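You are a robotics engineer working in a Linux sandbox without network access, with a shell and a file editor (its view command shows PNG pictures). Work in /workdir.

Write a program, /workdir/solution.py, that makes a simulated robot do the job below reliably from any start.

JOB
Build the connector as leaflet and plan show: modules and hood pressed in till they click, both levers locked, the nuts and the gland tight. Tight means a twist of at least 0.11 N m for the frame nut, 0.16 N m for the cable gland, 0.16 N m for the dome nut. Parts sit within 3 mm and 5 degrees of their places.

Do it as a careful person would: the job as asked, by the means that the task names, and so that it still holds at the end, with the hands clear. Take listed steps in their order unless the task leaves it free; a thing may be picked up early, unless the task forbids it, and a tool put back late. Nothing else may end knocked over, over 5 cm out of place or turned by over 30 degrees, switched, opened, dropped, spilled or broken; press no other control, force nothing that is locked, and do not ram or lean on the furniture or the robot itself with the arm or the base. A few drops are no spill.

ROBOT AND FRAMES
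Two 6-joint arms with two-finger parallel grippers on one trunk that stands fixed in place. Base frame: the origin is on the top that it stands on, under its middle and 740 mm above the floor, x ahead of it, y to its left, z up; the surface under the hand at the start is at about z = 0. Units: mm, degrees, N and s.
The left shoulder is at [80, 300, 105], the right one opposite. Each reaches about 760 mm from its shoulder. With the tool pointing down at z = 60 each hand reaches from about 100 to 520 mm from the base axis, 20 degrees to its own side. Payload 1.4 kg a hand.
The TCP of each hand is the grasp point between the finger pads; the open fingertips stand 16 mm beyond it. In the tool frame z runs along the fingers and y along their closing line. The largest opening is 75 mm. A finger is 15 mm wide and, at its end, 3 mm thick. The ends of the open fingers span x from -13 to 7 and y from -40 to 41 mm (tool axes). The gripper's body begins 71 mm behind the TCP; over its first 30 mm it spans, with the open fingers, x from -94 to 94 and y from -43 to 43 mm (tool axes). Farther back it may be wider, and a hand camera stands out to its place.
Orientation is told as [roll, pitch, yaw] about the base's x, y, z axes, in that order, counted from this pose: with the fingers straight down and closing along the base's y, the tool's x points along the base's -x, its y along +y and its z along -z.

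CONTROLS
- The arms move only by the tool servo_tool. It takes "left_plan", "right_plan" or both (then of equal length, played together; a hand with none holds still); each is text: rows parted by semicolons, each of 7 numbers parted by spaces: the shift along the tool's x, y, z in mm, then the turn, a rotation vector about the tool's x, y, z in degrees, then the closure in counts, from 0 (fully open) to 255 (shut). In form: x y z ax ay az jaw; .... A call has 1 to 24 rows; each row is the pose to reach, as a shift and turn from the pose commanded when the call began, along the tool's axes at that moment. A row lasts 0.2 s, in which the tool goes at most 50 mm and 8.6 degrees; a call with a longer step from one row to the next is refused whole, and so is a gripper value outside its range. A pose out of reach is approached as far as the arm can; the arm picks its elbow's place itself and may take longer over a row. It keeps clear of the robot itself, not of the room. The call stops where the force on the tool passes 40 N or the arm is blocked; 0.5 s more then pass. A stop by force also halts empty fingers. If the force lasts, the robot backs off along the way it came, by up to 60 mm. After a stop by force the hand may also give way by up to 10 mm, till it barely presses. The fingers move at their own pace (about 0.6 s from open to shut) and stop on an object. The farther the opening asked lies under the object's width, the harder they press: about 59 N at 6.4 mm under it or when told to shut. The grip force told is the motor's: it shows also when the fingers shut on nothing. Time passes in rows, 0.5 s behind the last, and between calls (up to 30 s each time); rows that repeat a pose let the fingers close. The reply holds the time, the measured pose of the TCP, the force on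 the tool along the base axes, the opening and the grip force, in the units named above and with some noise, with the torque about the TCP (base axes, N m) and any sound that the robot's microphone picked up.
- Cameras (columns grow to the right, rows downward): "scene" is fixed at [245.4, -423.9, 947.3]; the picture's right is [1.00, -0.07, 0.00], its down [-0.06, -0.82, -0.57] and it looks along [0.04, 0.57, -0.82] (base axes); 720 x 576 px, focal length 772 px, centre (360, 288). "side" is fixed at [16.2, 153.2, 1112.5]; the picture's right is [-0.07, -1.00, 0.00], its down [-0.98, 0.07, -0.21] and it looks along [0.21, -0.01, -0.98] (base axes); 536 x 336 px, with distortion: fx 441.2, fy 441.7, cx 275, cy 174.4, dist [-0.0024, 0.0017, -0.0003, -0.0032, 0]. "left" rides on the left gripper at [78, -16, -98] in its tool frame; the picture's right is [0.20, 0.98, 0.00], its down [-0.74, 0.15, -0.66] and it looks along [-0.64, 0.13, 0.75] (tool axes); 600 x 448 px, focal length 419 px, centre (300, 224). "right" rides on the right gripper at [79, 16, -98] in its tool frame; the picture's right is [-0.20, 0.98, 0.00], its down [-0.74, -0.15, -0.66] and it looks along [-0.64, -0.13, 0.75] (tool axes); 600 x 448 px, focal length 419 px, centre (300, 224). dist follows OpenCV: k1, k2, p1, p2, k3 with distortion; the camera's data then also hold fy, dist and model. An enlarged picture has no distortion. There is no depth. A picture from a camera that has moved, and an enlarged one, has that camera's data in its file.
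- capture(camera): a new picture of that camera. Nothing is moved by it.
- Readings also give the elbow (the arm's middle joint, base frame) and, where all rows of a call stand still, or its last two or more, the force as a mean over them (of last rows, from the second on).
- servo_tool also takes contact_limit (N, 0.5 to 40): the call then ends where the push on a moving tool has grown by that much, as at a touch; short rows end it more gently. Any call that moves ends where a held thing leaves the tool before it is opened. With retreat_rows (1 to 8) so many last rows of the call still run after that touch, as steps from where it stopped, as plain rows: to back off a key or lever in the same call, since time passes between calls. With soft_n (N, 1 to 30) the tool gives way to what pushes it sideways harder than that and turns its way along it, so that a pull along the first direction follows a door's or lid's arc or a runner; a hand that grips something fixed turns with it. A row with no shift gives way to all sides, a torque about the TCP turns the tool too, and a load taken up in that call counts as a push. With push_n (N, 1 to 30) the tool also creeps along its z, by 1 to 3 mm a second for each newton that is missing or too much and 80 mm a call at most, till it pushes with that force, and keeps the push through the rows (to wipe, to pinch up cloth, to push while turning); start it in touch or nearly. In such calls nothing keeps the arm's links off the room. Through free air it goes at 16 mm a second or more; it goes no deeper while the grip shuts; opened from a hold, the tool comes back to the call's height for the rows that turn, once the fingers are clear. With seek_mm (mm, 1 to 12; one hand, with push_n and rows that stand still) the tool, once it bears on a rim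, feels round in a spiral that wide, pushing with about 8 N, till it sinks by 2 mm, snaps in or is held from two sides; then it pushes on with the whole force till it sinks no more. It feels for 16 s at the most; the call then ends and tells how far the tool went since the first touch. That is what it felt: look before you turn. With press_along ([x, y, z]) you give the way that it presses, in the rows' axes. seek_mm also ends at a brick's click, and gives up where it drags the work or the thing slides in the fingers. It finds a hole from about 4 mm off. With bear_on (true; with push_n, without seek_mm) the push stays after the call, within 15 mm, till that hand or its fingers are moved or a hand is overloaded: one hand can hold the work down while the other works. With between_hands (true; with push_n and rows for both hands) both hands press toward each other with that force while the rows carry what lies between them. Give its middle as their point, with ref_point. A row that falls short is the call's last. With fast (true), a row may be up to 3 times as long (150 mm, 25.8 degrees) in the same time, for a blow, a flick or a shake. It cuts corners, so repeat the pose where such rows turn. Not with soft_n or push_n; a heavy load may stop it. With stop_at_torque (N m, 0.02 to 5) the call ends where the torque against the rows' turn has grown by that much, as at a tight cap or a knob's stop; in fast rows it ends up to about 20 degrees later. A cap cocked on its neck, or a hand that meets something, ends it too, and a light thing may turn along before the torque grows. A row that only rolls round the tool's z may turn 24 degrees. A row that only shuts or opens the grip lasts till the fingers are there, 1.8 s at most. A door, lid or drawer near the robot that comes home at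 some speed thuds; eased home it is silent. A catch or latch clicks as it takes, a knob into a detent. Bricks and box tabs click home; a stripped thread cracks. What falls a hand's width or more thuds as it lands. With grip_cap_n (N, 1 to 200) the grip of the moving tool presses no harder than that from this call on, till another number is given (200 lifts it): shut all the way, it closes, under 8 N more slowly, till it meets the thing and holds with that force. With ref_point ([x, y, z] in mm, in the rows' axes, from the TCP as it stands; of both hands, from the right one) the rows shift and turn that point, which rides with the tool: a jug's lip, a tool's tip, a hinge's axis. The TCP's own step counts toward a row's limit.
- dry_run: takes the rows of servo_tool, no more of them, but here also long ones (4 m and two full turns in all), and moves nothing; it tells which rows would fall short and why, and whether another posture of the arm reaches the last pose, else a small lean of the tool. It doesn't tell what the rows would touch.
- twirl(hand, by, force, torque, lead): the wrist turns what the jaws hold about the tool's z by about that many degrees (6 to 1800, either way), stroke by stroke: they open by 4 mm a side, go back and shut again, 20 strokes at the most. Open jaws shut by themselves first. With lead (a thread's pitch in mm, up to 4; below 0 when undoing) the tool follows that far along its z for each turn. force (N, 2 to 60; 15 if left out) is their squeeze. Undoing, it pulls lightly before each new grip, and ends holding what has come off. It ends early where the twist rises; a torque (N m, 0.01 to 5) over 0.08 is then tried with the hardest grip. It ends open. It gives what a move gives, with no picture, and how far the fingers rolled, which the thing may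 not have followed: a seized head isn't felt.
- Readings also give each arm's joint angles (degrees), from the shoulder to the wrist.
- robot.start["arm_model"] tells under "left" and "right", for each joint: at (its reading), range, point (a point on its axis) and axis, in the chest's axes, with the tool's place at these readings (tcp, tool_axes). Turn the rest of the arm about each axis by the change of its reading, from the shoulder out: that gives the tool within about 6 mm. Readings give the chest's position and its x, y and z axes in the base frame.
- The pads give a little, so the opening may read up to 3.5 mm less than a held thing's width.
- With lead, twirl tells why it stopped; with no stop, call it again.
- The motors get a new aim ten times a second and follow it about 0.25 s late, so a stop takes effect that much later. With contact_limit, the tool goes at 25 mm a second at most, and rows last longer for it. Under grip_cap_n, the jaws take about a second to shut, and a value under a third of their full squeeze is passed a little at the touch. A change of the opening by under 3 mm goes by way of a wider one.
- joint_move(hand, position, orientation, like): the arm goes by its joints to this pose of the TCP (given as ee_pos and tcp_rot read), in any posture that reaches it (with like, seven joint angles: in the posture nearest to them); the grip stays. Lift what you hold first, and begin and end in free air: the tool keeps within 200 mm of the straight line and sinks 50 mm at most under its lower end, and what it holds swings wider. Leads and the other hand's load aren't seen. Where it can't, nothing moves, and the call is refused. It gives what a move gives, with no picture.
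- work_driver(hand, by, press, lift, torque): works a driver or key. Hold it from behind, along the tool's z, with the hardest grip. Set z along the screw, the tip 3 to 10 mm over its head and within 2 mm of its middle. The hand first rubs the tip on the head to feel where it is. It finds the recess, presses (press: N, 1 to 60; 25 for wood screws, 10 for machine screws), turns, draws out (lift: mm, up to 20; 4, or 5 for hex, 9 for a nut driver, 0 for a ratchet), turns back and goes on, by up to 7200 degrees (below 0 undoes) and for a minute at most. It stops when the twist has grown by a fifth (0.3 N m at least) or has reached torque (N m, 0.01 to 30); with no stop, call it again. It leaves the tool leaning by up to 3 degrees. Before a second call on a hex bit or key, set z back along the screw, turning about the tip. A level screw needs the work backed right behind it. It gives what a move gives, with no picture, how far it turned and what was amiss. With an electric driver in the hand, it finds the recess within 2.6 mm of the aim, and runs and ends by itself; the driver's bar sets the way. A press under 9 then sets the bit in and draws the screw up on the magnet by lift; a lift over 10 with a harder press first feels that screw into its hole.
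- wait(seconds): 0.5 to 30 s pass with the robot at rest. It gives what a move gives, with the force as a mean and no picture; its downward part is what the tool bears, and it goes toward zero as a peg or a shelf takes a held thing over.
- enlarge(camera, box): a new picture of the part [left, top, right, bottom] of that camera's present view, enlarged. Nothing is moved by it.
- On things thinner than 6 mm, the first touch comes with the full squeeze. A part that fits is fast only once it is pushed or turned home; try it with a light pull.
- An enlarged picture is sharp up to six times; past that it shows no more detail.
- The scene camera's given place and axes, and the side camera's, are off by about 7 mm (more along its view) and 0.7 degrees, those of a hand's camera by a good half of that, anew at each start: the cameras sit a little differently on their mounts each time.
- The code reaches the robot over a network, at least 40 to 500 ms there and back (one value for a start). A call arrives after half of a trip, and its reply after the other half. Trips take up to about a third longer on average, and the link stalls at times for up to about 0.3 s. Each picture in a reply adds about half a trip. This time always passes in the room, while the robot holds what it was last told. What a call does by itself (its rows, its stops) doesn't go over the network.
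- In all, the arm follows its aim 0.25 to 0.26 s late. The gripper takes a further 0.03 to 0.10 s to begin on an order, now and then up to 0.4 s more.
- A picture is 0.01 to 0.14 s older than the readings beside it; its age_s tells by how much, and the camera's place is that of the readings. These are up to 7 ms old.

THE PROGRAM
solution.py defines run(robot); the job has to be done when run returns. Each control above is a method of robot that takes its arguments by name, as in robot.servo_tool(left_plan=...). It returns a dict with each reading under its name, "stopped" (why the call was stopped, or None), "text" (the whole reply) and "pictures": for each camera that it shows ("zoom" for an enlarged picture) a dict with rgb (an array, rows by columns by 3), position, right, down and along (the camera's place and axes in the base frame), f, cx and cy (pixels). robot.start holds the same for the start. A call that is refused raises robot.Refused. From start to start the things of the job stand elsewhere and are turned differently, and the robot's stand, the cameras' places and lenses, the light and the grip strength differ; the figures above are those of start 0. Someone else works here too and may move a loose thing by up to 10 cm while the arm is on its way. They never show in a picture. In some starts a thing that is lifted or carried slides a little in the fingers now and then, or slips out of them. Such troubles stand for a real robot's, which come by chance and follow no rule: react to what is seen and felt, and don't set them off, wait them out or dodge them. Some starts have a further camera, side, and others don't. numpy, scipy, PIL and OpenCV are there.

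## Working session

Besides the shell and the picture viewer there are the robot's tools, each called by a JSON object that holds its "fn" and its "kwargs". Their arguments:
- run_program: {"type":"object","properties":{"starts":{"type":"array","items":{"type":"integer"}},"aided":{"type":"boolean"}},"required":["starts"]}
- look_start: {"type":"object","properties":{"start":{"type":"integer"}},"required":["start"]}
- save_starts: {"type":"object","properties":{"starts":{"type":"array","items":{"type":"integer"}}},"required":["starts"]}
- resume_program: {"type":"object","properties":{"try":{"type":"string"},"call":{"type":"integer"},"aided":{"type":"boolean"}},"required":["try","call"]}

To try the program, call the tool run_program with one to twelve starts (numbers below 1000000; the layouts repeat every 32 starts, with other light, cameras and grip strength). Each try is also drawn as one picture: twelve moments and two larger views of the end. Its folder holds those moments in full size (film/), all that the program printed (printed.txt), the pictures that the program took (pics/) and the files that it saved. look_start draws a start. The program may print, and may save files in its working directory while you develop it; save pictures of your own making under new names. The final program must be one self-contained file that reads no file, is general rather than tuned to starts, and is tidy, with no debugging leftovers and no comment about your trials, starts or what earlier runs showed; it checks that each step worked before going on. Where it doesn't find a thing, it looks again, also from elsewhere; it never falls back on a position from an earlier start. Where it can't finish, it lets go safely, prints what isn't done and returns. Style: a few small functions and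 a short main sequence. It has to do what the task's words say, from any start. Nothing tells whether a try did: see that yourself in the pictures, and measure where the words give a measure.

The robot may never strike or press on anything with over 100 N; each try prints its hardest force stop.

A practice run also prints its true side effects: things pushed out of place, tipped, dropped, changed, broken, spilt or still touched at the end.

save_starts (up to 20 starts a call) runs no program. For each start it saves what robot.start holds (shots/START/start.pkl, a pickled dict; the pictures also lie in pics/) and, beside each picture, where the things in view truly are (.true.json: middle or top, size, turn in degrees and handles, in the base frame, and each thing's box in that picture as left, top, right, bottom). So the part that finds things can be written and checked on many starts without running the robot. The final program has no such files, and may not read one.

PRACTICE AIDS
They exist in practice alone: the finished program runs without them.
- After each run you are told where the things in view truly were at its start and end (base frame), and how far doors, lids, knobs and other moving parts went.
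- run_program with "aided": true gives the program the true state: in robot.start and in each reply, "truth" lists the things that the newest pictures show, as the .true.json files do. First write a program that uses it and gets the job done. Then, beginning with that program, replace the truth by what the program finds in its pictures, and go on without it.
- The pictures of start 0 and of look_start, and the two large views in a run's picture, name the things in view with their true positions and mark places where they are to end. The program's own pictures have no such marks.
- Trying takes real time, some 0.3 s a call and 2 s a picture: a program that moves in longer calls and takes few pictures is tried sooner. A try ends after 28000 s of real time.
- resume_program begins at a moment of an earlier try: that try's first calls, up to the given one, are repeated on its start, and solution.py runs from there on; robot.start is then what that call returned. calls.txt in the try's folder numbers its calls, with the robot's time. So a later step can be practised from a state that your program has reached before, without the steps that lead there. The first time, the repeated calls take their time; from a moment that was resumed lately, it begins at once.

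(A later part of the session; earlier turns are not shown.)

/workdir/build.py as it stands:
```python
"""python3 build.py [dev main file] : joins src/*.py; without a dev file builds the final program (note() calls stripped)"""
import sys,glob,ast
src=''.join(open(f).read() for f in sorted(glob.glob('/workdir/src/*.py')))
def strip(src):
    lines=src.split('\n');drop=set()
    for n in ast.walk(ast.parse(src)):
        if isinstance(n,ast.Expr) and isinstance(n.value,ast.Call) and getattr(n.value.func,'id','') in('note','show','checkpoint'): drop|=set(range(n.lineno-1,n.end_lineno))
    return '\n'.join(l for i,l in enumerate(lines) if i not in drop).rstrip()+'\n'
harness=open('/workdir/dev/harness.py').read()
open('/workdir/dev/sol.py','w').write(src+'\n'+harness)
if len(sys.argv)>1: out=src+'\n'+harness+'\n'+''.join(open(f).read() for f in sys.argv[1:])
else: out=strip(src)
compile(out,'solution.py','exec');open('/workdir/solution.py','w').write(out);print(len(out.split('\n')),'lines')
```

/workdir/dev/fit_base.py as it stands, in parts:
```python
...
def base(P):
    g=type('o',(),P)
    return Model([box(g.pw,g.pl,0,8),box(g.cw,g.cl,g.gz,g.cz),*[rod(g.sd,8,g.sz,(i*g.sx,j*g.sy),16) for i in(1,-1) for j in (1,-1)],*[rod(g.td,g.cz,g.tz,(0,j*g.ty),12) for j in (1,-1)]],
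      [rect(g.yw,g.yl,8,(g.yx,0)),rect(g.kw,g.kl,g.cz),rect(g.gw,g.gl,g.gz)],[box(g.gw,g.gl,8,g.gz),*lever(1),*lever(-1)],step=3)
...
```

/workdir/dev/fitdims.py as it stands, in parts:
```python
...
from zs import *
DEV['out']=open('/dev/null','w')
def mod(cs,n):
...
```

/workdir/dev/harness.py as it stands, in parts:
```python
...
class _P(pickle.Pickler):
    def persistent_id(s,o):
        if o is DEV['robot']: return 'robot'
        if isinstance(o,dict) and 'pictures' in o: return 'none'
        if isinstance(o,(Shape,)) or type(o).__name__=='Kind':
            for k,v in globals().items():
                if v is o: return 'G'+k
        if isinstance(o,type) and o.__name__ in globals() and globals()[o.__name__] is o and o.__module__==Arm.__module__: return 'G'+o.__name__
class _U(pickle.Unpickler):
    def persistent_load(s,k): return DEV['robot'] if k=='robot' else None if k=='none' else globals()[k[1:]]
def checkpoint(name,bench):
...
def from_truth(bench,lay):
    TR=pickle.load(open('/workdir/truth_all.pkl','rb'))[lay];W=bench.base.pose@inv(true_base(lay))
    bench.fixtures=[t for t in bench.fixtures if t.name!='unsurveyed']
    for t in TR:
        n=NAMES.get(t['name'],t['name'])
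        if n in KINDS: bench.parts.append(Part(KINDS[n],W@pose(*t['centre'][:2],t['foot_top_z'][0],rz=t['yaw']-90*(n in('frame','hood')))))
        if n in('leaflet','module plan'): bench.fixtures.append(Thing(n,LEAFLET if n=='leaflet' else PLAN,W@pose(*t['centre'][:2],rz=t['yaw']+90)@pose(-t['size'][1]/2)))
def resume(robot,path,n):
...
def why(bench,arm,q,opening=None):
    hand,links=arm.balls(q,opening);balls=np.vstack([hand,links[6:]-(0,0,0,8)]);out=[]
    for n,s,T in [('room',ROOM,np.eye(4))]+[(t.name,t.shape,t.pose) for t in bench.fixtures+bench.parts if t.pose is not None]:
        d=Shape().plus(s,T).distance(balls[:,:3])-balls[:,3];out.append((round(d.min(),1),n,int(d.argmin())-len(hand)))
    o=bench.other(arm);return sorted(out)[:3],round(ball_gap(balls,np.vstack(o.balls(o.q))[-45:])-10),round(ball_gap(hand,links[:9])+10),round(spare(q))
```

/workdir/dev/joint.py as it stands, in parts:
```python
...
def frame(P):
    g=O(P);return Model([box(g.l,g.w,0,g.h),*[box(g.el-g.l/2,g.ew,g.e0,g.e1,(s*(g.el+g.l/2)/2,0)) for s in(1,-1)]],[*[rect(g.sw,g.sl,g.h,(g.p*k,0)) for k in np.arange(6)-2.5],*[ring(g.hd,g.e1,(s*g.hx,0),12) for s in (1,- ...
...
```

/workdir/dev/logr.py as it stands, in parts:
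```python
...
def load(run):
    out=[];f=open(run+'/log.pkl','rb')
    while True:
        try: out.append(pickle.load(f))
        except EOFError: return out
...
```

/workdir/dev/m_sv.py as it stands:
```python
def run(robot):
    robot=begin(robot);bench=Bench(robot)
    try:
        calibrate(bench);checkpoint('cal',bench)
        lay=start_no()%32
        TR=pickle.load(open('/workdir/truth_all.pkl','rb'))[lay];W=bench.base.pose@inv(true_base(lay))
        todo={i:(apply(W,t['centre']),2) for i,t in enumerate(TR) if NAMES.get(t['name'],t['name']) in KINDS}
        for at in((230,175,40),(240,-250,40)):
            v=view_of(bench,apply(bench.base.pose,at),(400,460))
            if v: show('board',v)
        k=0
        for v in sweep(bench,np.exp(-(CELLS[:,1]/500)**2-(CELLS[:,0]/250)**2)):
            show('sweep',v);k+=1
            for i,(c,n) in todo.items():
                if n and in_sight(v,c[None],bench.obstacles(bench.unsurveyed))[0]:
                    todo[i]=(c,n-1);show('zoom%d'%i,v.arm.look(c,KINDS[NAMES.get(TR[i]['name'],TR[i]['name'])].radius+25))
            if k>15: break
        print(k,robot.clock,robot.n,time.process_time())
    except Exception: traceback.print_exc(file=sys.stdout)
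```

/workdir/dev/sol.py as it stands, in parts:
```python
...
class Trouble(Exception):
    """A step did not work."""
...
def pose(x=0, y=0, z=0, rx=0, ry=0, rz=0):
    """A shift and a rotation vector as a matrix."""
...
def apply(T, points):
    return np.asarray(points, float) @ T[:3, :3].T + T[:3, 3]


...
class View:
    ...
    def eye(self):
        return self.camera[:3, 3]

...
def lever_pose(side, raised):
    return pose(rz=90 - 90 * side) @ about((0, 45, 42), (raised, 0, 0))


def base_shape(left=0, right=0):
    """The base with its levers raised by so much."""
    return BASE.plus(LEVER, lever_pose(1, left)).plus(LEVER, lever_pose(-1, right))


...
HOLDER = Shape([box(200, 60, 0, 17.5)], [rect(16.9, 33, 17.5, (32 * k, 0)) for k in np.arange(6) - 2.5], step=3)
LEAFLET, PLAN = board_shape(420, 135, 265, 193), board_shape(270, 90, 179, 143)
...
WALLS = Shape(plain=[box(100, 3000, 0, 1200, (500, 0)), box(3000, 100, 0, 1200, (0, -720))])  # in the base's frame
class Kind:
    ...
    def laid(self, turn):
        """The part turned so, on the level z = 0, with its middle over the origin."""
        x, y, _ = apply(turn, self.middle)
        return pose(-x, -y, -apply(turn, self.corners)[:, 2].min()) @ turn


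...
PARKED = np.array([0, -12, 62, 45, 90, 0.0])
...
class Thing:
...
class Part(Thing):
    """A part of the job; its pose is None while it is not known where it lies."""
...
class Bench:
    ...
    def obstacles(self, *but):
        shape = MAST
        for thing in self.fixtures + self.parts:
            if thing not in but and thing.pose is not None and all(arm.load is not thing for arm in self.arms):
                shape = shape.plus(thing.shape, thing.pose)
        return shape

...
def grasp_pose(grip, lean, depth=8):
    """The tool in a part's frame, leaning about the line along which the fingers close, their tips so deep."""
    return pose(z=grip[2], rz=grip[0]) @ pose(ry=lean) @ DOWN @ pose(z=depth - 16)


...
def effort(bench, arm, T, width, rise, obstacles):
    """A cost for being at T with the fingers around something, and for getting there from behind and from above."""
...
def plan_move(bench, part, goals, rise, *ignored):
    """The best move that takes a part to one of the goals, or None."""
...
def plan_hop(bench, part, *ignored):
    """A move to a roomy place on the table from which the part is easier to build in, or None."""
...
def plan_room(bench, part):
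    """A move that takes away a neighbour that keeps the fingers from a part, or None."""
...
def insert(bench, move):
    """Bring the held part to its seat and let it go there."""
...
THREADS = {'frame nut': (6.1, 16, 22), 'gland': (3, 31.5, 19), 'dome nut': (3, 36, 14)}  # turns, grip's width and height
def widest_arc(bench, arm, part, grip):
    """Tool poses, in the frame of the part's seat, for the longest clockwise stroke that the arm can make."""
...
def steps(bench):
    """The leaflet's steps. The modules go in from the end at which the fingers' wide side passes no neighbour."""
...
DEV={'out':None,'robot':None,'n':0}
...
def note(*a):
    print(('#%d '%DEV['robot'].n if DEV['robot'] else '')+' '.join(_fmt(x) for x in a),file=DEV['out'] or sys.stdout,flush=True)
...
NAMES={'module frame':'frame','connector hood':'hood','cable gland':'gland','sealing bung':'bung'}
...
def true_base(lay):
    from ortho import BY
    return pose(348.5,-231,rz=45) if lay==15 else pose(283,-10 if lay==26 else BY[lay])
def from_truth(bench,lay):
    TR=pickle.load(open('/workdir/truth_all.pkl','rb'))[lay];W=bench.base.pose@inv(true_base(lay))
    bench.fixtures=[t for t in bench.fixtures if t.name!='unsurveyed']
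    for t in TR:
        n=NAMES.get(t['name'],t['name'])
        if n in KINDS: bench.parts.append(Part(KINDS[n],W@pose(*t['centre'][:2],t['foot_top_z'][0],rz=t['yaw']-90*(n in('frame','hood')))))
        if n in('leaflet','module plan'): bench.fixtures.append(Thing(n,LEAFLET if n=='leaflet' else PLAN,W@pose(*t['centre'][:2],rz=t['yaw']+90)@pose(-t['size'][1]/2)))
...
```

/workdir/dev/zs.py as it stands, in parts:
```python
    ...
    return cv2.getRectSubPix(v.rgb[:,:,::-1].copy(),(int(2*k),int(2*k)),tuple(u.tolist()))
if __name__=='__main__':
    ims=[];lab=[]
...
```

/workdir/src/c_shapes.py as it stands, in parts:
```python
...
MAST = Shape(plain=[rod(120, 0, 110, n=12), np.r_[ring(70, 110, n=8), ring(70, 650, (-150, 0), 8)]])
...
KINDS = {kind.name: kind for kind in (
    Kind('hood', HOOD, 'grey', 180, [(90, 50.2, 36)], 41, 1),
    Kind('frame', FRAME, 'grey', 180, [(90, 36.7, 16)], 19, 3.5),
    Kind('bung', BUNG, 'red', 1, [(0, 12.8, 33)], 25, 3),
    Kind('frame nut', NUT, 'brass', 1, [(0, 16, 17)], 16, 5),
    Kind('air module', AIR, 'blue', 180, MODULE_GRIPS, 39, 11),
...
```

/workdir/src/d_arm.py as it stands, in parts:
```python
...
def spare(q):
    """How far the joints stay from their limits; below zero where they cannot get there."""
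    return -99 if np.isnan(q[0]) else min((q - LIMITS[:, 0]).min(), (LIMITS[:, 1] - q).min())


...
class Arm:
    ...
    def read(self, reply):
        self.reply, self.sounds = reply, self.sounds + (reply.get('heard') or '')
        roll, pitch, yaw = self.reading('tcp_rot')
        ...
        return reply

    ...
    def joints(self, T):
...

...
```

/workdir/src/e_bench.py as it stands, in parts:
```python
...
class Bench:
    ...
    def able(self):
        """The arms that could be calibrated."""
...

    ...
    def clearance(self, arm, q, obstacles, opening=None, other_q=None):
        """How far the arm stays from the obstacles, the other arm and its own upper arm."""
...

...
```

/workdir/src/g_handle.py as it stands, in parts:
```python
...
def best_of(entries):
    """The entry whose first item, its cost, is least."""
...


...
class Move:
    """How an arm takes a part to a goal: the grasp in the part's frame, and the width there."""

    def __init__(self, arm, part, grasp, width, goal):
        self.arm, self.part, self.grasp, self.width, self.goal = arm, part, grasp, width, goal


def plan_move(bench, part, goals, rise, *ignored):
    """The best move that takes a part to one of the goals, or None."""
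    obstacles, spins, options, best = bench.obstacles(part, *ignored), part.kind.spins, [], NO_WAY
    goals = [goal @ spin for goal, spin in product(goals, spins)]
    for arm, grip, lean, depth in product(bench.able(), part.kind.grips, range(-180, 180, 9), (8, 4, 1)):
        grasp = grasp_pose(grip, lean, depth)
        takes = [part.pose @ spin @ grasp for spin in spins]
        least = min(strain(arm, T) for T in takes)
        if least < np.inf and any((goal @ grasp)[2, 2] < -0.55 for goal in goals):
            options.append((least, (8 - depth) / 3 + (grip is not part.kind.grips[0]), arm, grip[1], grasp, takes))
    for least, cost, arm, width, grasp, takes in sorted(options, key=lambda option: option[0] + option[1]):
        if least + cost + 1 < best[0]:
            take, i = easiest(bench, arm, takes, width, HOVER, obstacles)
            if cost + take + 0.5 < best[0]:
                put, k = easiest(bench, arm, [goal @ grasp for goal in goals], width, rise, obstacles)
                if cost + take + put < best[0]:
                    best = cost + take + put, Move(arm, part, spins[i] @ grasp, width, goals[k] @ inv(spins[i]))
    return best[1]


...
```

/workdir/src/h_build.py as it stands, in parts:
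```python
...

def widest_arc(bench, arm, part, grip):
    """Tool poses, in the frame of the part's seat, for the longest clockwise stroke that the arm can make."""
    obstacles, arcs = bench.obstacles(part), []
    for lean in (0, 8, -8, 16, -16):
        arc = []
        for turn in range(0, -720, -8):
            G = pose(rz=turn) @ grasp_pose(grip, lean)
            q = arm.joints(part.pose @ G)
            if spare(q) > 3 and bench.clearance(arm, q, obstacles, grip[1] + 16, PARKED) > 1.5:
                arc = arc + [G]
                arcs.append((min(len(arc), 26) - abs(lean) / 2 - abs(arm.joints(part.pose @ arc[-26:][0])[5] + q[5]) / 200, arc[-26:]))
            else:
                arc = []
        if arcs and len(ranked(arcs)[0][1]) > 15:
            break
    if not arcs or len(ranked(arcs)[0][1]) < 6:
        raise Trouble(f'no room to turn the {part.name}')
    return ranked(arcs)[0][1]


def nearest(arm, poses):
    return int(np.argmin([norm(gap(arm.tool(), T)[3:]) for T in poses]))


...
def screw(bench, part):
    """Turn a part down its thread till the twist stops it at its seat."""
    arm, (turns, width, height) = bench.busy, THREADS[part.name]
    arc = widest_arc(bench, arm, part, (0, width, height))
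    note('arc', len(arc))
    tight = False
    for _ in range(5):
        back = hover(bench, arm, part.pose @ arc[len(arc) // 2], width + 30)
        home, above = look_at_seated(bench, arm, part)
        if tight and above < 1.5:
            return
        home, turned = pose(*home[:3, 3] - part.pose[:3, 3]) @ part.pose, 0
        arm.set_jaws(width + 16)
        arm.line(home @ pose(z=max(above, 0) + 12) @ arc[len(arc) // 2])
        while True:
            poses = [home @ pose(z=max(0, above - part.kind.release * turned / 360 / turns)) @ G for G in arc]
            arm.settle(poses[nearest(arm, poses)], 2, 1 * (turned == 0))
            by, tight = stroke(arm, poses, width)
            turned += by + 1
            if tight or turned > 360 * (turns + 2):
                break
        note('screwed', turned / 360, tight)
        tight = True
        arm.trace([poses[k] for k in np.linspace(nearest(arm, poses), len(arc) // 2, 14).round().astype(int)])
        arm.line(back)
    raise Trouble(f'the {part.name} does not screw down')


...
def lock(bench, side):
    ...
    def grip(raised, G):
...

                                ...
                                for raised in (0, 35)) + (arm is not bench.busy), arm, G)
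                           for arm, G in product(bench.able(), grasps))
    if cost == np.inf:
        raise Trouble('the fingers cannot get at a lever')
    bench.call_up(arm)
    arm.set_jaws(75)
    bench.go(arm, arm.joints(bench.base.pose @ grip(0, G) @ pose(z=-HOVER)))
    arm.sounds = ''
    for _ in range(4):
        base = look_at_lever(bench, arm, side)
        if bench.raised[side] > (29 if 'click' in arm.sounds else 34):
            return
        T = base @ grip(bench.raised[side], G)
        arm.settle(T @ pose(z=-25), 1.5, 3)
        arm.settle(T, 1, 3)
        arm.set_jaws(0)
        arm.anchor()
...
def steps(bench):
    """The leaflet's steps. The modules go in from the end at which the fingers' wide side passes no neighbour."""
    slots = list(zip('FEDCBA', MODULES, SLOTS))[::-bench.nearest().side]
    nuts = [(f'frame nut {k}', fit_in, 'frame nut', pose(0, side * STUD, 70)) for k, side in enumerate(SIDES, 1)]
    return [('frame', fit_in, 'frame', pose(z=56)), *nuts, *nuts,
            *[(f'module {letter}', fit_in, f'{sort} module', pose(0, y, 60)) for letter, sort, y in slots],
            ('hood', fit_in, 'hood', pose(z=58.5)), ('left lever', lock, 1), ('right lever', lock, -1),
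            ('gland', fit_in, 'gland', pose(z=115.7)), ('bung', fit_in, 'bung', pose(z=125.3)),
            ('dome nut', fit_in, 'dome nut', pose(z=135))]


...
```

```bash
cd /workdir && python3 - <<'E'
s=open('/workdir/dev/harness.py').read()
s=s.replace("[('room',ROOM,np.eye(4))]","[('mast',MAST,np.eye(4))]")
s=s.replace("""        if isinstance(o,type) and""","""            for k,v in KINDS.items():
                if v is o: return 'K'+k
        if isinstance(o,type) and""").replace("None if k=='none' else globals()[k[1:]]","None if k=='none' else KINDS[k[1:]] if k[0]=='K' else globals()[k[1:]]")
open('/workdir/dev/harness.py','w').write(s)
import pickle
T=pickle.load(open('truth_all.pkl','rb'))
for s in range(32):
    for t in T[s]:
        if t.get('tilt',0)>3 and 'lever' not in t['name'] and t['name'] not in('leaflet','module plan'): print(s,t)
    n=[t['name'] for t in T[s]]
    if len(n)!=18: print(s,len(n))
E
python3 build.py dev/m_sv.py
```

```text
0 {'name': 'air module', 'centre': [290.0, 4.0, 22.0], 'size': [14.0, 31.0, 36.0], 'yaw': 175.0, 'tilt': 19, 'foot_top_z': [0.0, 44.0]}
0 {'name': 'power module', 'centre': [356.0, 88.0, 16.0], 'size': [14.0, 31.0, 36.0], 'yaw': -6.0, 'tilt': 55, 'foot_top_z': [-1.0, 32.0]}
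0 16
1 16
2 16
3 {'name': 'power module', 'centre': [200.0, -175.0, 7.0], 'size': [14.0, 31.0, 36.0], 'yaw': -27.0, 'tilt': 90, 'foot_top_z': [0.0, 14.0]}
3 16
4 {'name': 'signal module', 'centre': [360.0, 83.0, 7.0], 'size': [14.0, 31.0, 36.0], 'yaw': 2.0, 'tilt': 90, 'foot_top_z': [0.0, 14.0]}
4 16
5 16
6 {'name': 'signal module', 'centre': [365.0, 23.0, 7.0], 'size': [14.0, 31.0, 36.0], 'yaw': 110.0, 'tilt': 90, 'foot_top_z': [0.0, 14.0]}
6 16
7 16
8 16
9 16
10 16
11 {'name': 'power module', 'centre': [362.0, -147.0, 7.0], 'size': [14.0, 31.0, 36.0], 'yaw': 135.0, 'tilt': 90, 'foot_top_z': [0.0, 14.0]}
11 16
12 {'name': 'air module', 'centre': [204.0, 327.0, 7.0], 'size': [14.0, 31.0, 36.0], 'yaw': -11.0, 'tilt': 90, 'foot_top_z': [0.0, 14.0]}
12 16
13 16
14 {'name': 'signal module', 'centre': [331.0, 1.0, 27.0], 'size': [14.0, 31.0, 36.0], 'yaw': 138.0, 'tilt': 10, 'foot_top_z': [8.0, 46.0]}
14 16
15 {'name': 'signal module', 'centre': [241.0, -236.0, 7.0], 'size': [14.0, 31.0, 36.0], 'yaw': -75.0, 'tilt': 90, 'foot_top_z': [0.0, 14.0]}
15 16
16 16
17 16
18 16
19 16
20 {'name': 'power module', 'centre': [362.0, -5.0, 7.0], 'size': [14.0, 31.0, 36.0], 'yaw': 146.0, 'tilt': 90, 'foot_top_z': [0.0, 14.0]}
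20 {'name': 'power module', 'centre': [200.0, 65.0, 7.0], 'size': [14.0, 31.0, 36.0], 'yaw': 142.0, 'tilt': 90, 'foot_top_z': [0.0, 14.0]}
20 16
21 16
22 16
23 16
24 16
25 16
26 16
27 16
28 16
29 16
30 16
31 {'name': 'air module', 'centre': [190.0, -14.0, 7.0], 'size': [14.0, 31.0, 36.0], 'yaw': 125.0, 'tilt': 90, 'foot_top_z': [0.0, 14.0]}
31 16
1806 lines
```

```bash
cd /workdir && cat > dev/t_plan.py <<'E'
import sys;sys.path.insert(0,'/workdir/dev')
from sol import *
import sol
TRUTH=pickle.load(open('/workdir/truth_all.pkl','rb'))
DEV['out']=open('/dev/null','w')
def world(s,k=0):
    R=type('R',(),dict(start=pickle.load(open(f'/workdir/shots/{s}/start.pkl','rb'))))
    b=Bench(R);B=true_base(s);b.base=Thing('base',base_shape(),B);b.holder=Thing('holder',HOLDER,B@pose(-20,-255,rz=90))
    b.fixtures+=[b.base,b.holder,Thing('walls',WALLS,B)]
    for a in b.arms: a.table=1;a.q=PARKED
    for t in TRUTH[s]:
        n=NAMES.get(t['name'],t['name'])
        if n in KINDS:
            K=KINDS[n];T=pose(*t['centre'][:2],max(0,t['foot_top_z'][0]),rz=t['yaw']-90*(n in('frame','hood')))
            if t['tilt']>40: T=T@pose(rz=90*k)@K.laid(pose(ry=t['tilt']))
            b.parts.append(Part(K,T))
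        if n in('leaflet','module plan'): b.fixtures.append(Thing(n,LEAFLET if n=='leaflet' else PLAN,pose(*t['centre'][:2],rz=t['yaw']+90)@pose(-t['size'][1]/2)))
    return b
def desc(m):
    a=m.part.pose@m.grasp;c=m.goal@m.grasp
    return '%s%d/%d%s'%(m.arm.name[0],round(np.degrees(np.arccos(min(1,-a[2,2])))),round(np.degrees(np.arccos(min(1,-c[2,2])))),'n' if m.width==14 else '')
def sim(s,k=0):
    b=world(s,k);out=[];t0=time.process_time();seen=set()
    for label,f,*a in steps(b):
        if label in seen: continue
        seen.add(label)
        if f is lock:
            side=a[0];ob=b.obstacles()
            gs=[pose(rx=-lean) @ grasp_pose((turn, 60, 0), 0) for lean, turn in product((15, 25, 35, 45), (90, 270))]
            c=min(sum(effort(b,arm,b.base.pose@pose(*apply(lever_pose(side,r),(0,99,37)),rz=90-90*side)@G,62,10,ob) for r in(0,35)) for arm in b.arms for G in gs)
            out.append('L%.0f'%c);b.raised[side]=35;b.base.shape=base_shape(b.raised[1],b.raised[-1]);continue
        name,seat=a;o=name[0]+name[-1]+':'
        for _ in range(6):
            parts=[p for p in b.parts if p.name==name and p.seat is None]
            part=max(parts,key=lambda part: part.pose[2, 2] - norm(part.pose[:3, 3] - b.base.pose[:3, 3]) / 999)
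            move=plan_move(b,part,[pose(z=part.kind.release)@b.base.pose@seat],part.kind.clear+20-part.kind.release)
            if move: o+=desc(move);b.busy=move.arm;break
            hop=plan_hop(b,part) or plan_room(b,part)
            if not hop: o+='FAIL';break
            o+=('[%s]'%hop.part.name if hop.part is not part else '')+desc(hop)+'>';hop.part.pose=hop.goal
        else: o+='LOOP'
        part.seat=seat;part.pose=b.base.pose@seat
        if name in THREADS:
            try: arc=widest_arc(b,b.busy,part,(0,*THREADS[name][1:]));o+='a%d'%len(arc)+('*%d'%np.degrees(np.arccos(-arc[0][2,2])) if arc[0][2,2]>-.999 else '')
            except Trouble: o+='NOARC'
        out.append(o.replace('l0/0','l').replace('r0/0','r'))
    print(s,k,' '.join(out),'%.0fs'%(time.process_time()-t0),flush=True)
if __name__=='__main__':
    for s in eval(sys.argv[1]): sim(*s) if isinstance(s,tuple) else sim(s)
E
(python3 dev/t_plan.py "range(0,16)" > /tmp/a.txt 2>&1 & python3 dev/t_plan.py "range(16,32)" > /tmp/b.txt 2>&1; wait); cat /tmp/a.txt /tmp/b.txt
```

```text
Still running in the background as job /tmp/bash_jobs.1000/09fde97243ff (pid 5185).
```

```bash
cat /tmp/a.txt /tmp/b.txt
```

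```text
0 0 fe:l ft:la26 ft:l9/9a26 pe:ln ae:r36/36n se:r27/27n se:r27/27n ae:r27/27n pe:l1/54>l9/9>l>l>l>l>LOOP hd:l9/9 L11 L11 gd:l18/18a26 bg:l18/18 dt:l27/27a26 21s
1 0 fe:l9/9 ft:l9/9a26 ft:l18/18a26*7 pe:r36/36n ae:l36/36n se:l18/18n se:l18/18n ae:r>r>r>r>r>r>LOOP pe:r>r>r>r>r>r>LOOP hd:l18/18 L11 L11 gd:r18/18a24*7 bg:r27/27 dt:r18/18a16*7 39s
2 0 fe:l ft:la26 ft:la26 pe:ln ae:l>r45/45n se:r36/36n se:r36/36n ae:l>l>l>l>l>l>LOOP pe:r27/27n hd:l9/9 L12 L11 gd:l18/18a26 bg:l18/18 dt:l18/18a26 31s
3 0 fe:r ft:r9/9a26 ft:r45/45a26 pe:r9/9n ae:l45/45n se:rn>r>r>r>r>r>LOOP se:r>r>r>r>r>r>LOOP ae:r>r>r>r>r>r>LOOP pe:r>r>r>r>r>r>LOOP hd:r9/9 L11 L12 gd:r18/18a26 bg:r18/18 dt:r18/18a26 68s
4 0 fe:l ft:la26 ft:l9/9a26 pe:r45/45n ae:l>ln>l>l>l>l>LOOP se:r36/36n se:r18/18>l45/45>l>l>l>l>LOOP ae:l>l>l>l>l>l>LOOP pe:r27/27n hd:l9/9 L12 L11 gd:l18/18a26 bg:l18/18 dt:l18/18a26 44s
5 0 fe:l9/9 ft:l9/9a26 ft:l18/18a26*7 pe:r9/9n ae:r>r>r>r>r>r>LOOP se:l18/18n se:r>r>r>r>r>r>LOOP ae:r9/9>r>r>r>r>r>LOOP pe:l36/36n hd:l18/18 L11 L11 gd:r18/18a24*7 bg:r27/27 dt:r18/18a16*7 59s
6 0 fe:l ft:la26 ft:l9/9a26 pe:l9/9n ae:l9/9>l>r27/27n se:r18/18n se:r36/36>l9/9>l>l45/45>l>r18/18n ae:l>l>l>l>l>l>LOOP pe:r18/18n hd:l9/9 L11 L11 gd:r27/27a12*15 bg:l18/18 dt:r27/27a8*15 40s
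7 0 fe:r9/9 ft:r9/9a26 ft:r18/18a26 pe:rn ae:r>r9/9n se:r>r>r>r>r>r>LOOP se:r>r>r>r>r>r>LOOP ae:r>r>r>r>r>r>LOOP pe:l54/54n hd:r45/45 L11 L12 gd:r18/18a26 bg:r18/18 dt:r18/18a26 47s
Traceback (most recent call last):
  File "/workdir/dev/t_plan.py", line 49, in <module>
    for s in eval(sys.argv[1]): sim(*s) if isinstance(s,tuple) else sim(s)
                                                                    ~~~^^^
  File "/workdir/dev/t_plan.py", line 35, in sim
    part=max(parts,key=lambda part: part.pose[2, 2] - norm(part.pose[:3, 3] - b.base.pose[:3, 3]) / 999)
ValueError: max() iterable argument is empty
16 0 fe:l ft:la26 ft:l9/9a26 pe:ln ae:l>l>l>l>l>l>LOOP se:r36/36n se:r36/36n ae:l>l>l>l>l>l>LOOP pe:r27/27n hd:l9/9 L12 L11 gd:l18/18a26 bg:l18/18 dt:l18/18a26 33s
17 0 fe:l9/9 ft:l9/9a26 ft:l18/18a26*7 pe:r45/45n ae:l18/18n se:l18/18n se:r>r>r>r>r>r>LOOP ae:l18/18n pe:r>r>r>r>r>r>LOOP hd:l18/18 L11 L11 gd:r18/18a24*7 bg:l27/27 dt:r18/18a16*7 43s
18 0 fe:l ft:l18/18a26 ft:l9/9a26 pe:l9/9n ae:r27/27n se:r27/27n se:r18/18n ae:r18/18n pe:r9/9>l>l>l>l>l>LOOP hd:l9/9 L11 L11 gd:l18/18a26 bg:r36/36 dt:r27/27a8*15 35s
19 0 fe:l ft:la26 ft:l9/9a26 pe:ln ae:l9/9n se:l36/36>l9/9n se:r>r>r>r>r>r>LOOP ae:r>r>r>r>r>r>LOOP pe:l27/27>l9/9n hd:l L12 L10 gd:l18/18a26 bg:l18/18 dt:l18/18a26 47s
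20 0 fe:l ft:la26 ft:l9/9a26 pe:l45/45>l9/9n ae:r27/27n se:r18/18n se:r18/18n ae:r18/18n pe:FAIL hd:l9/9 L11 L11 gd:l18/18a26 bg:l18/18 dt:r27/27a8*15 28s
21 0 fe:l ft:la26 ft:l9/9a26 pe:l9/9n ae:r36/36n se:r27/27n se:r27/27n ae:r27/27n pe:r27/27n hd:l18/18 L11 L11 gd:l18/18a26 bg:r36/36 dt:l45/45a26 17s
22 0 fe:r ft:r9/9a26 ft:r18/18a26 pe:rn ae:r>r9/9n se:r9/9>r>r>r>r>r>LOOP se:r>r>r>r>r>r>LOOP ae:r>r>r>r>r>r>LOOP pe:r9/9>r>r>r>r>r>LOOP hd:r18/18 L11 L12 gd:r18/18a26 bg:r18/18 dt:r18/18a26 74s
23 0 fe:l18/18 ft:la26 ft:l9/9a26 pe:ln ae:r>r45/45n se:r36/36n se:r>r36/36n ae:r>r36/36n pe:r36/36n hd:l9/9 L12 L11 gd:l18/18a26 bg:l18/18 dt:l18/18a26 26s
24 0 fe:r9/9 ft:l18/18a26*7 ft:l27/27NOARC pe:r9/9n ae:l27/27n se:r>r>r>r>r>r>LOOP se:r>r>r>r>r>r>LOOP ae:r27/27n>r>r>r>r>r>LOOP pe:r>r>r>r>r>r>LOOP hd:l27/27 L11 L11 gd:r18/18a26 bg:r18/18 dt:r18/18a26 49s
25 0 fe:l9/9 ft:l9/9a26 ft:l18/18a26*7 pe:r9/9n ae:l18/18n se:l27/27n se:l18/18n ae:r>r>r>r>r>r>LOOP pe:r>r>r>r>r>r>LOOP hd:l18/18 L11 L11 gd:l18/18a21*7 bg:r18/18 dt:r18/18a16*7 53s
26 0 fe:r9/9 ft:l9/9a26 ft:l18/18a26*7 pe:r9/9n ae:l>l18/18n se:l9/9n se:r>r>r>r>r>r>LOOP ae:r9/9>r>r>r>r>r>LOOP pe:l27/27n hd:l18/18 L11 L11 gd:r18/18a24*7 bg:l27/27 dt:r27/27a16*7 30s
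27 0 fe:l ft:l9/9a26 ft:la26 pe:l9/9n ae:l18/18n se:l9/9n se:l9/9n ae:l9/9n pe:r45/45n hd:l L12 L10 gd:l18/18a26 bg:l27/27 dt:l18/18a26 14s
28 0 fe:l ft:la26 ft:l9/9a26 pe:ln ae:r45/45n se:r36/36n se:r36/36n ae:r36/36n pe:r27/27n hd:l9/9 L12 L11 gd:l18/18a26 bg:l18/18 dt:l36/36a26 18s
29 0 fe:FAIL ft:l9/9a26 ft:l18/18a26*7 pe:r9/9n ae:r9/9>r>r>r>r>r>LOOP se:r36/36n>r>r>r>r>r>LOOP se:r>r>r>r>r>r>LOOP ae:r>r>r>r>r>r>LOOP pe:r9/9>r>r>r>r>r>LOOP hd:l18/18 L11 L11 gd:r18/18a24*7 bg:r27/27 dt:r18/18a16*7 51s
```

```bash
cd /workdir && kill -- -$(cat /tmp/bash_jobs.1000/09fde97243ff/pid); cat > dev/sub.py <<'E'
def sub(f,a,b):
    s=open('/workdir/src/'+f).read();assert s.count(a)==1,(f,a,s.count(a));open('/workdir/src/'+f,'w').write(s.replace(a,b))
def between(f,a,b,new):
    s=open('/workdir/src/'+f).read();assert s.count(a)==1,(f,a,s.count(a));i=s.index(a);j=s.index(b,i) if b else len(s);open('/workdir/src/'+f,'w').write(s[:i]+new+s[j:])
E
python3 - <<'E'
import sys;sys.path.insert(0,'dev');from sub import *
sub('h_build.py',"pose(0, y, 60))","pose(0, y, 60, rz=90))")
between('h_build.py','def widest_arc','def nearest(arm','''def widest_arc(bench, part, grip):
    """The arm that can make the longest clockwise stroke on a part, and the tool's poses in the part's frame."""
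    obstacles, best = bench.obstacles(part), (-5, None, None)
    for lean, arm in product((0, 8, -8, 16, -16), bench.able()):
        arc, cost = [], abs(lean) / 2 + 3 * (arm is not bench.busy)
        for turn in range(0, -600, -8) if cost - 26 < best[0] else ():
            G = pose(rz=turn) @ grasp_pose(grip, lean)
            low, high = (arm.joints(pose(z=z) @ part.pose @ G) for z in (0, part.kind.release))
            free = min(spare(low), spare(high)) > 2 and bench.clearance(arm, low, obstacles, grip[1] + 16, PARKED) > 1.5
            arc = arc[-25:] + [(G, low[5])] if free else []
            if arc:
                best = best_of([best, (cost - len(arc) + abs(arc[0][1] + low[5]) / 200, arm, [G for G, _ in arc])])
    if best[1] is None:
        raise Trouble(f'there is no room to turn the {part.name}')
    return best[1:]


''')
sub('h_build.py','''    arm, (turns, width, height) = bench.busy, THREADS[part.name]
    arc = widest_arc(bench, arm, part, (0, width, height))
    note('arc', len(arc))''','''    turns, width, height = THREADS[part.name]
    arm, arc = widest_arc(bench, part, (0, width, height))
    note('arc', arm.name, len(arc))''')
sub('g_handle.py','''    def __init__(self, arm, part, grasp, width, goal):
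        self.arm, self.part, self.grasp, self.width, self.goal = arm, part, grasp, width, goal
''','''    def __init__(self, cost, arm, part, grasp, width, goal):
        self.cost, self.arm, self.part, self.grasp, self.width, self.goal = cost, arm, part, grasp, width, goal
''')
sub('g_handle.py','''                if cost + take + put < best[0]:
                    best = cost + take + put, Move(arm, part, spins[i] @ grasp, width, goals[k] @ inv(spins[i]))
''','''                cost += take + put
                if cost < best[0]:
                    best = cost, Move(cost, arm, part, spins[i] @ grasp, width, goals[k] @ inv(spins[i]))
''')
s=open('dev/t_plan.py').read()
s=s.replace("arc=widest_arc(b,b.busy,part,(0,*THREADS[name][1:]));o+='a%d'%len(arc)","A,arc=widest_arc(b,part,(0,*THREADS[name][1:]));o+='_%s%d'%(A.name[0],len(arc))")
s=s.replace("            part=max(","            if not parts: break\n            part=max(").replace("        part.seat=seat;","        if not parts: b.parts.append(part:=Part(KINDS[name]))\n        part.seat=seat;").replace("o+=desc(move);","o+=desc(move)+'(%.0f)'%move.cost;").replace("range(6):","range(4):")
open('dev/t_plan.py','w').write(s)
E
python3 build.py dev/m_sv.py; (timeout 500 python3 dev/t_plan.py "range(0,16)" > /tmp/a.txt 2>&1 & timeout 500 python3 dev/t_plan.py "range(16,32)" > /tmp/b.txt 2>&1; wait); cat /tmp/a.txt /tmp/b.txt
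```

```text
1804 lines
0 0 fe:l(4) ft:l(2)_l26 ft:l9/9(3)_l26 pe:l9/9(3) ae:l9/9(8) se:l9/9(3) se:r27/27(6) ae:l27/27(5) pe:l1/54(7) hd:l9/9(3) L11 L11 gd:l18/18(2)_l26 bg:l18/18(3) dt:l27/27(5)_l26 8s
1 0 fe:l9/9(4) ft:l9/9(3)_l26 ft:l18/18(4)_r26 pe:l36/36(6) ae:r9/9(3) se:r9/9(4) se:r18/18(4) ae:r18/18(3) pe:r18/18(3) hd:l18/18(3) L11 L11 gd:r18/18(2)_r24*7 bg:r27/27(3) dt:r18/18(4)_r16*7 8s
2 0 fe:l(4) ft:l(3)_l26 ft:l(3)_l26 pe:l(2) ae:l(3) se:l36/36(6) se:r36/36(6) ae:l27/27(5) pe:l9/9(3) hd:l9/9(3) L12 L11 gd:l18/18(2)_l26 bg:l18/18(3) dt:l18/18(4)_l26 11s
3 0 fe:r(4) ft:r9/9(3)_r26 ft:r45/45(5)_r26 pe:r9/9(3) ae:r(4) se:r18/18(10) se:r(3) ae:r(3) pe:r>r>r>r>LOOP hd:r9/9(3) L11 L12 gd:r18/18(2)_r26 bg:r18/18(3) dt:r18/18(5)_r26 15s
4 0 fe:l(4) ft:l(2)_l26 ft:l9/9(3)_l26 pe:l18/18(3) ae:l(3) se:l(5) se:r18/18>l45/45>l(3) ae:l18/18(4) pe:r27/27(6) hd:l9/9(3) L12 L11 gd:l18/18(2)_l26 bg:l18/18(4) dt:l18/18(4)_l26 11s
5 0 fe:l9/9(4) ft:l9/9(3)_l26 ft:l18/18(3)_r26 pe:r18/18(4) ae:r9/9(3) se:r18/18(4) se:r9/9(4) ae:r18/18(3) pe:r18/18(3) hd:l18/18(3) L11 L11 gd:r18/18(2)_r24*7 bg:r27/27(3) dt:r18/18(4)_r16*7 11s
6 0 fe:l(4) ft:l(2)_l26 ft:l9/9(3)_l26 pe:l9/9(2) ae:l9/9(4) se:l9/9(3) se:r36/36>l9/9>l>l>LOOP ae:r18/18(5) pe:r18/18(5) hd:l9/9(3) L11 L11 gd:r27/27(3)_l26 bg:l18/18(3) dt:r27/27(5)_l25*7 18s
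7 0 fe:r9/9(5) ft:r9/9(3)_r26 ft:r18/18(3)_r26 pe:r(3) ae:r(3) se:r9/9(3) se:r(3) ae:r(3) pe:r(6) hd:r45/45(5) L11 L12 gd:r18/18(3)_r26 bg:r18/18(3) dt:r18/18(4)_r26 15s
8 0 fe:l9/9(4) ft:l9/9(3)_l26 ft:_r26 pe:l54/54(9) ae:r9/9(4) se:r9/9(3) se:r9/9(4) ae:r18/18(3) pe:r18/18(4) hd:l18/18(3) L11 L11 gd:l18/18(3)_r24*7 bg:l27/27(3) dt:r18/18(5)_r16*7 17s
9 0 fe:l(4) ft:l(3)_l26 ft:l18/18(3)_l26 pe:l(3) ae:l(4) se:l(4) se:r>l(4) ae:l18/18(4) pe:r45/45(8) hd:l(3) L12 L10 gd:l18/18(3)_l26 bg:l18/18(3) dt:l18/18(4)_l26 14s
10 0 fe:l(4) ft:l(3)_l26 ft:l(3)_l26 pe:l(3) ae:l(4) se:l9/9(5) se:l(4) ae:l9/9(4) pe:l(4) hd:l18/18>l(3) L12 L10 gd:l36/36(3)_l26 bg:l27/27(3) dt:l18/18(4)_l26 15s
11 0 fe:r27/27(7) ft:l18/18(3)_r26 ft:l27/27(4)_r26 pe:r(2) ae:r9/9(3) se:r9/9(3) se:r9/9(3) ae:r9/9(3) pe:r27/27>r>r>r>LOOP hd:l27/27(3) L11 L11 gd:r18/18(2)_r26 bg:r18/18(3) dt:r18/18(4)_r26 16s
12 0 fe:l(4) ft:l(2)_l26 ft:l9/9(3)_l26 pe:l(3) ae:l(4) se:r9/9n>l(4) se:l9/9(4) ae:FAIL pe:l(3) hd:l(3) L12 L10 gd:l18/18(3)_l26 bg:l18/18(3) dt:l18/18(4)_l26 13s
13 0 fe:l(4) ft:l(3)_l26 ft:l9/9(3)_l26 pe:l(3) ae:r54/54(10) se:l9/9(3) se:r27/27(5) ae:l18/18(4) pe:l(5) hd:l9/9(3) L11 L11 gd:l18/18(2)_l26 bg:l27/27(3) dt:l27/27(5)_l26 10s
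14 0 fe:l(4) ft:l(3)_l26 ft:l9/9(3)_l26 pe:l9/9(2) ae:l18/18(3) se:l27/27n>l9/9(3) se:l9/9(3) ae:l27/27(5) pe:l9/9(4) hd:l9/9(3) L11 L11 gd:l18/18(2)_l26 bg:r27/27(3) dt:r27/27(5)_l25*7 10s
15 0 fe:r(4) ft:r(3)_r26 ft:r9/9(4)_r26 pe:r9/9(3) ae:r9/9(7) se:[bung]r27/27>r54/54n>r27/27n>r9/9(5) se:r36/54(9) ae:r36/36(6) pe:r(3) hd:r9/9(3) L10 Linf gd:r18/18(2)_r26 bg:r18/18(3) dt:r18/18(4)_r26 12s
16 0 fe:l(4) ft:l(2)_l26 ft:l9/9(3)_l26 pe:l9/9(3) ae:l(4) se:l9/9(3) se:r36/36(6) ae:l(4) pe:l9/9(3) hd:l9/9(3) L12 L11 gd:l18/18(2)_l26 bg:l18/18(3) dt:l18/18(4)_l26 9s
17 0 fe:l9/9(4) ft:l9/9(3)_l26 ft:l18/18(3)_r26 pe:l18/18n>l18/18(3) ae:r9/9(3) se:r9/9(4) se:r9/9(3) ae:r9/9(5) pe:r18/18(3) hd:l18/18(3) L11 L11 gd:r18/18(2)_r24*7 bg:l27/27(3) dt:r18/18(4)_r16*7 11s
18 0 fe:l(4) ft:l18/18(4)_l26 ft:l9/9(3)_l26 pe:l9/9(2) ae:l9/9(4) se:l9/9(4) se:r18/18(5) ae:r18/18(5) pe:l18/18(4) hd:l9/9(3) L11 L11 gd:l18/18(2)_l26 bg:r36/36(4) dt:r27/27(5)_l25*7 11s
19 0 fe:l(4) ft:l(3)_l26 ft:l9/9(3)_l26 pe:l(3) ae:l9/9(4) se:l36/36>l(4) se:l9/9(6) ae:r54/54(7) pe:l36/36(9) hd:l(4) L12 L10 gd:l18/18(2)_l26 bg:l18/18(3) dt:l18/18(4)_l26 11s
20 0 fe:l(4) ft:l(3)_l26 ft:l9/9(3)_l26 pe:l36/54(9) ae:r27/27(6) se:l27/27n>l9/9(3) se:r27/27n>l9/9(3) ae:r18/18(5) pe:FAIL hd:l9/9(2) L11 L11 gd:l18/18(2)_l26 bg:l18/18(3) dt:r27/27(5)_l25*7 18s
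21 0 fe:l(4) ft:l(2)_l26 ft:l9/9(3)_l26 pe:l9/9(3) ae:l9/9(3) se:l27/27(5) se:r27/27(5) ae:r27/27(6) pe:l9/9(3) hd:l18/18(3) L11 L11 gd:l18/18(2)_l26 bg:r36/36(4) dt:l45/45(5)_l26 9s
22 0 fe:r(4) ft:r9/9(3)_r26 ft:r18/18(4)_r26 pe:r(3) ae:r(4) se:r9/9(9) se:r(3) ae:r9/9(3) pe:r9/9(3) hd:r18/18(3) L11 L12 gd:r18/18(3)_r26 bg:r18/18(4) dt:r18/18(4)_r26 11s
23 0 fe:l18/18(5) ft:l(2)_l26 ft:l9/9(3)_l26 pe:l(2) ae:l(5) se:l(4) se:l9/9(4) ae:l27/27(5) pe:l9/9(3) hd:l9/9(3) L12 L11 gd:l18/18(3)_l26 bg:l18/18(3) dt:l18/18(4)_l26 14s
24 0 fe:r9/9(6) ft:l18/18(3)_r26 ft:l27/27(4)_r26 pe:r9/9(3) ae:r9/9(4) se:r(4) se:r9/9(3) ae:r27/27(14) pe:r9/9(3) hd:l27/27(3) L11 L11 gd:r18/18(2)_r26 bg:r18/18(3) dt:r18/18(4)_r26 14s
25 0 fe:l9/9(4) ft:l9/9(3)_l26 ft:l18/18(3)_r26 pe:r9/9(3) ae:l18/18(5) se:r9/9(4) se:r9/9(3) ae:r9/9(6) pe:r18/18(4) hd:l18/18(3) L11 L11 gd:l18/18(3)_r24*7 bg:r18/18(3) dt:r18/18(4)_r16*7 14s
26 0 fe:r9/9(4) ft:l9/9(3)_l26 ft:l18/18(3)_r26 pe:r9/9(2) ae:r18/18(4) se:r9/9(4) se:r9/9(4) ae:r18/18(3) pe:r18/18(4) hd:l18/18(3) L11 L11 gd:r18/18(2)_r24*7 bg:l27/27(3) dt:r27/27(5)_r16*7 13s
27 0 fe:l(4) ft:l9/9(3)_l26 ft:l(3)_l26 pe:l(3) ae:l(4) se:l(4) se:l(4) ae:l(3) pe:l18/18(4) hd:l(3) L12 L10 gd:l18/18(2)_l26 bg:l27/27(3) dt:l18/18(4)_l26 12s
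28 0 fe:l(4) ft:l(2)_l26 ft:l9/9(3)_l26 pe:l9/9(3) ae:l9/9(3) se:l18/18(4) se:r36/36(6) ae:l(3) pe:l36/36(7) hd:l9/9(3) L12 L11 gd:l18/18(2)_l26 bg:l18/18(3) dt:l36/36(5)_l26 11s
29 0 fe:FAIL ft:l9/9(3)_l26 ft:l18/18(4)_r26 pe:r9/9(3) ae:r9/9(3) se:l45/45(8) se:r9/9(3) ae:r18/18(3) pe:r18/18(3) hd:l18/18(3) L11 L11 gd:r18/18(2)_r24*7 bg:r27/27(3) dt:r18/18(4)_r16*7 11s
30 0 fe:r(4) ft:r(3)_r26 ft:r9/9(3)_r26 pe:r(3) ae:r(4) se:r(4) se:r45/45>r9/9(4) ae:r(3) pe:r36/36>r9/9(4) hd:r(4) L11 L12 gd:r18/18(2)_r26 bg:r18/18(4) dt:r18/18(4)_r26 9s
31 0 fe:l(4) ft:l9/9(3)_l26 ft:l9/9(3)_l26 pe:l9/9(2) ae:r>l9/9(4) se:ln>l9/9(3) se:l9/9(3) ae:l45/45>l9/9(3) pe:l18/18(3) hd:l9/9(2) L11 L11 gd:l18/18(3)_l26 bg:l18/18(3) dt:r27/27(5)_l25*7 10sbash: kill: (-5185) - No such process
```

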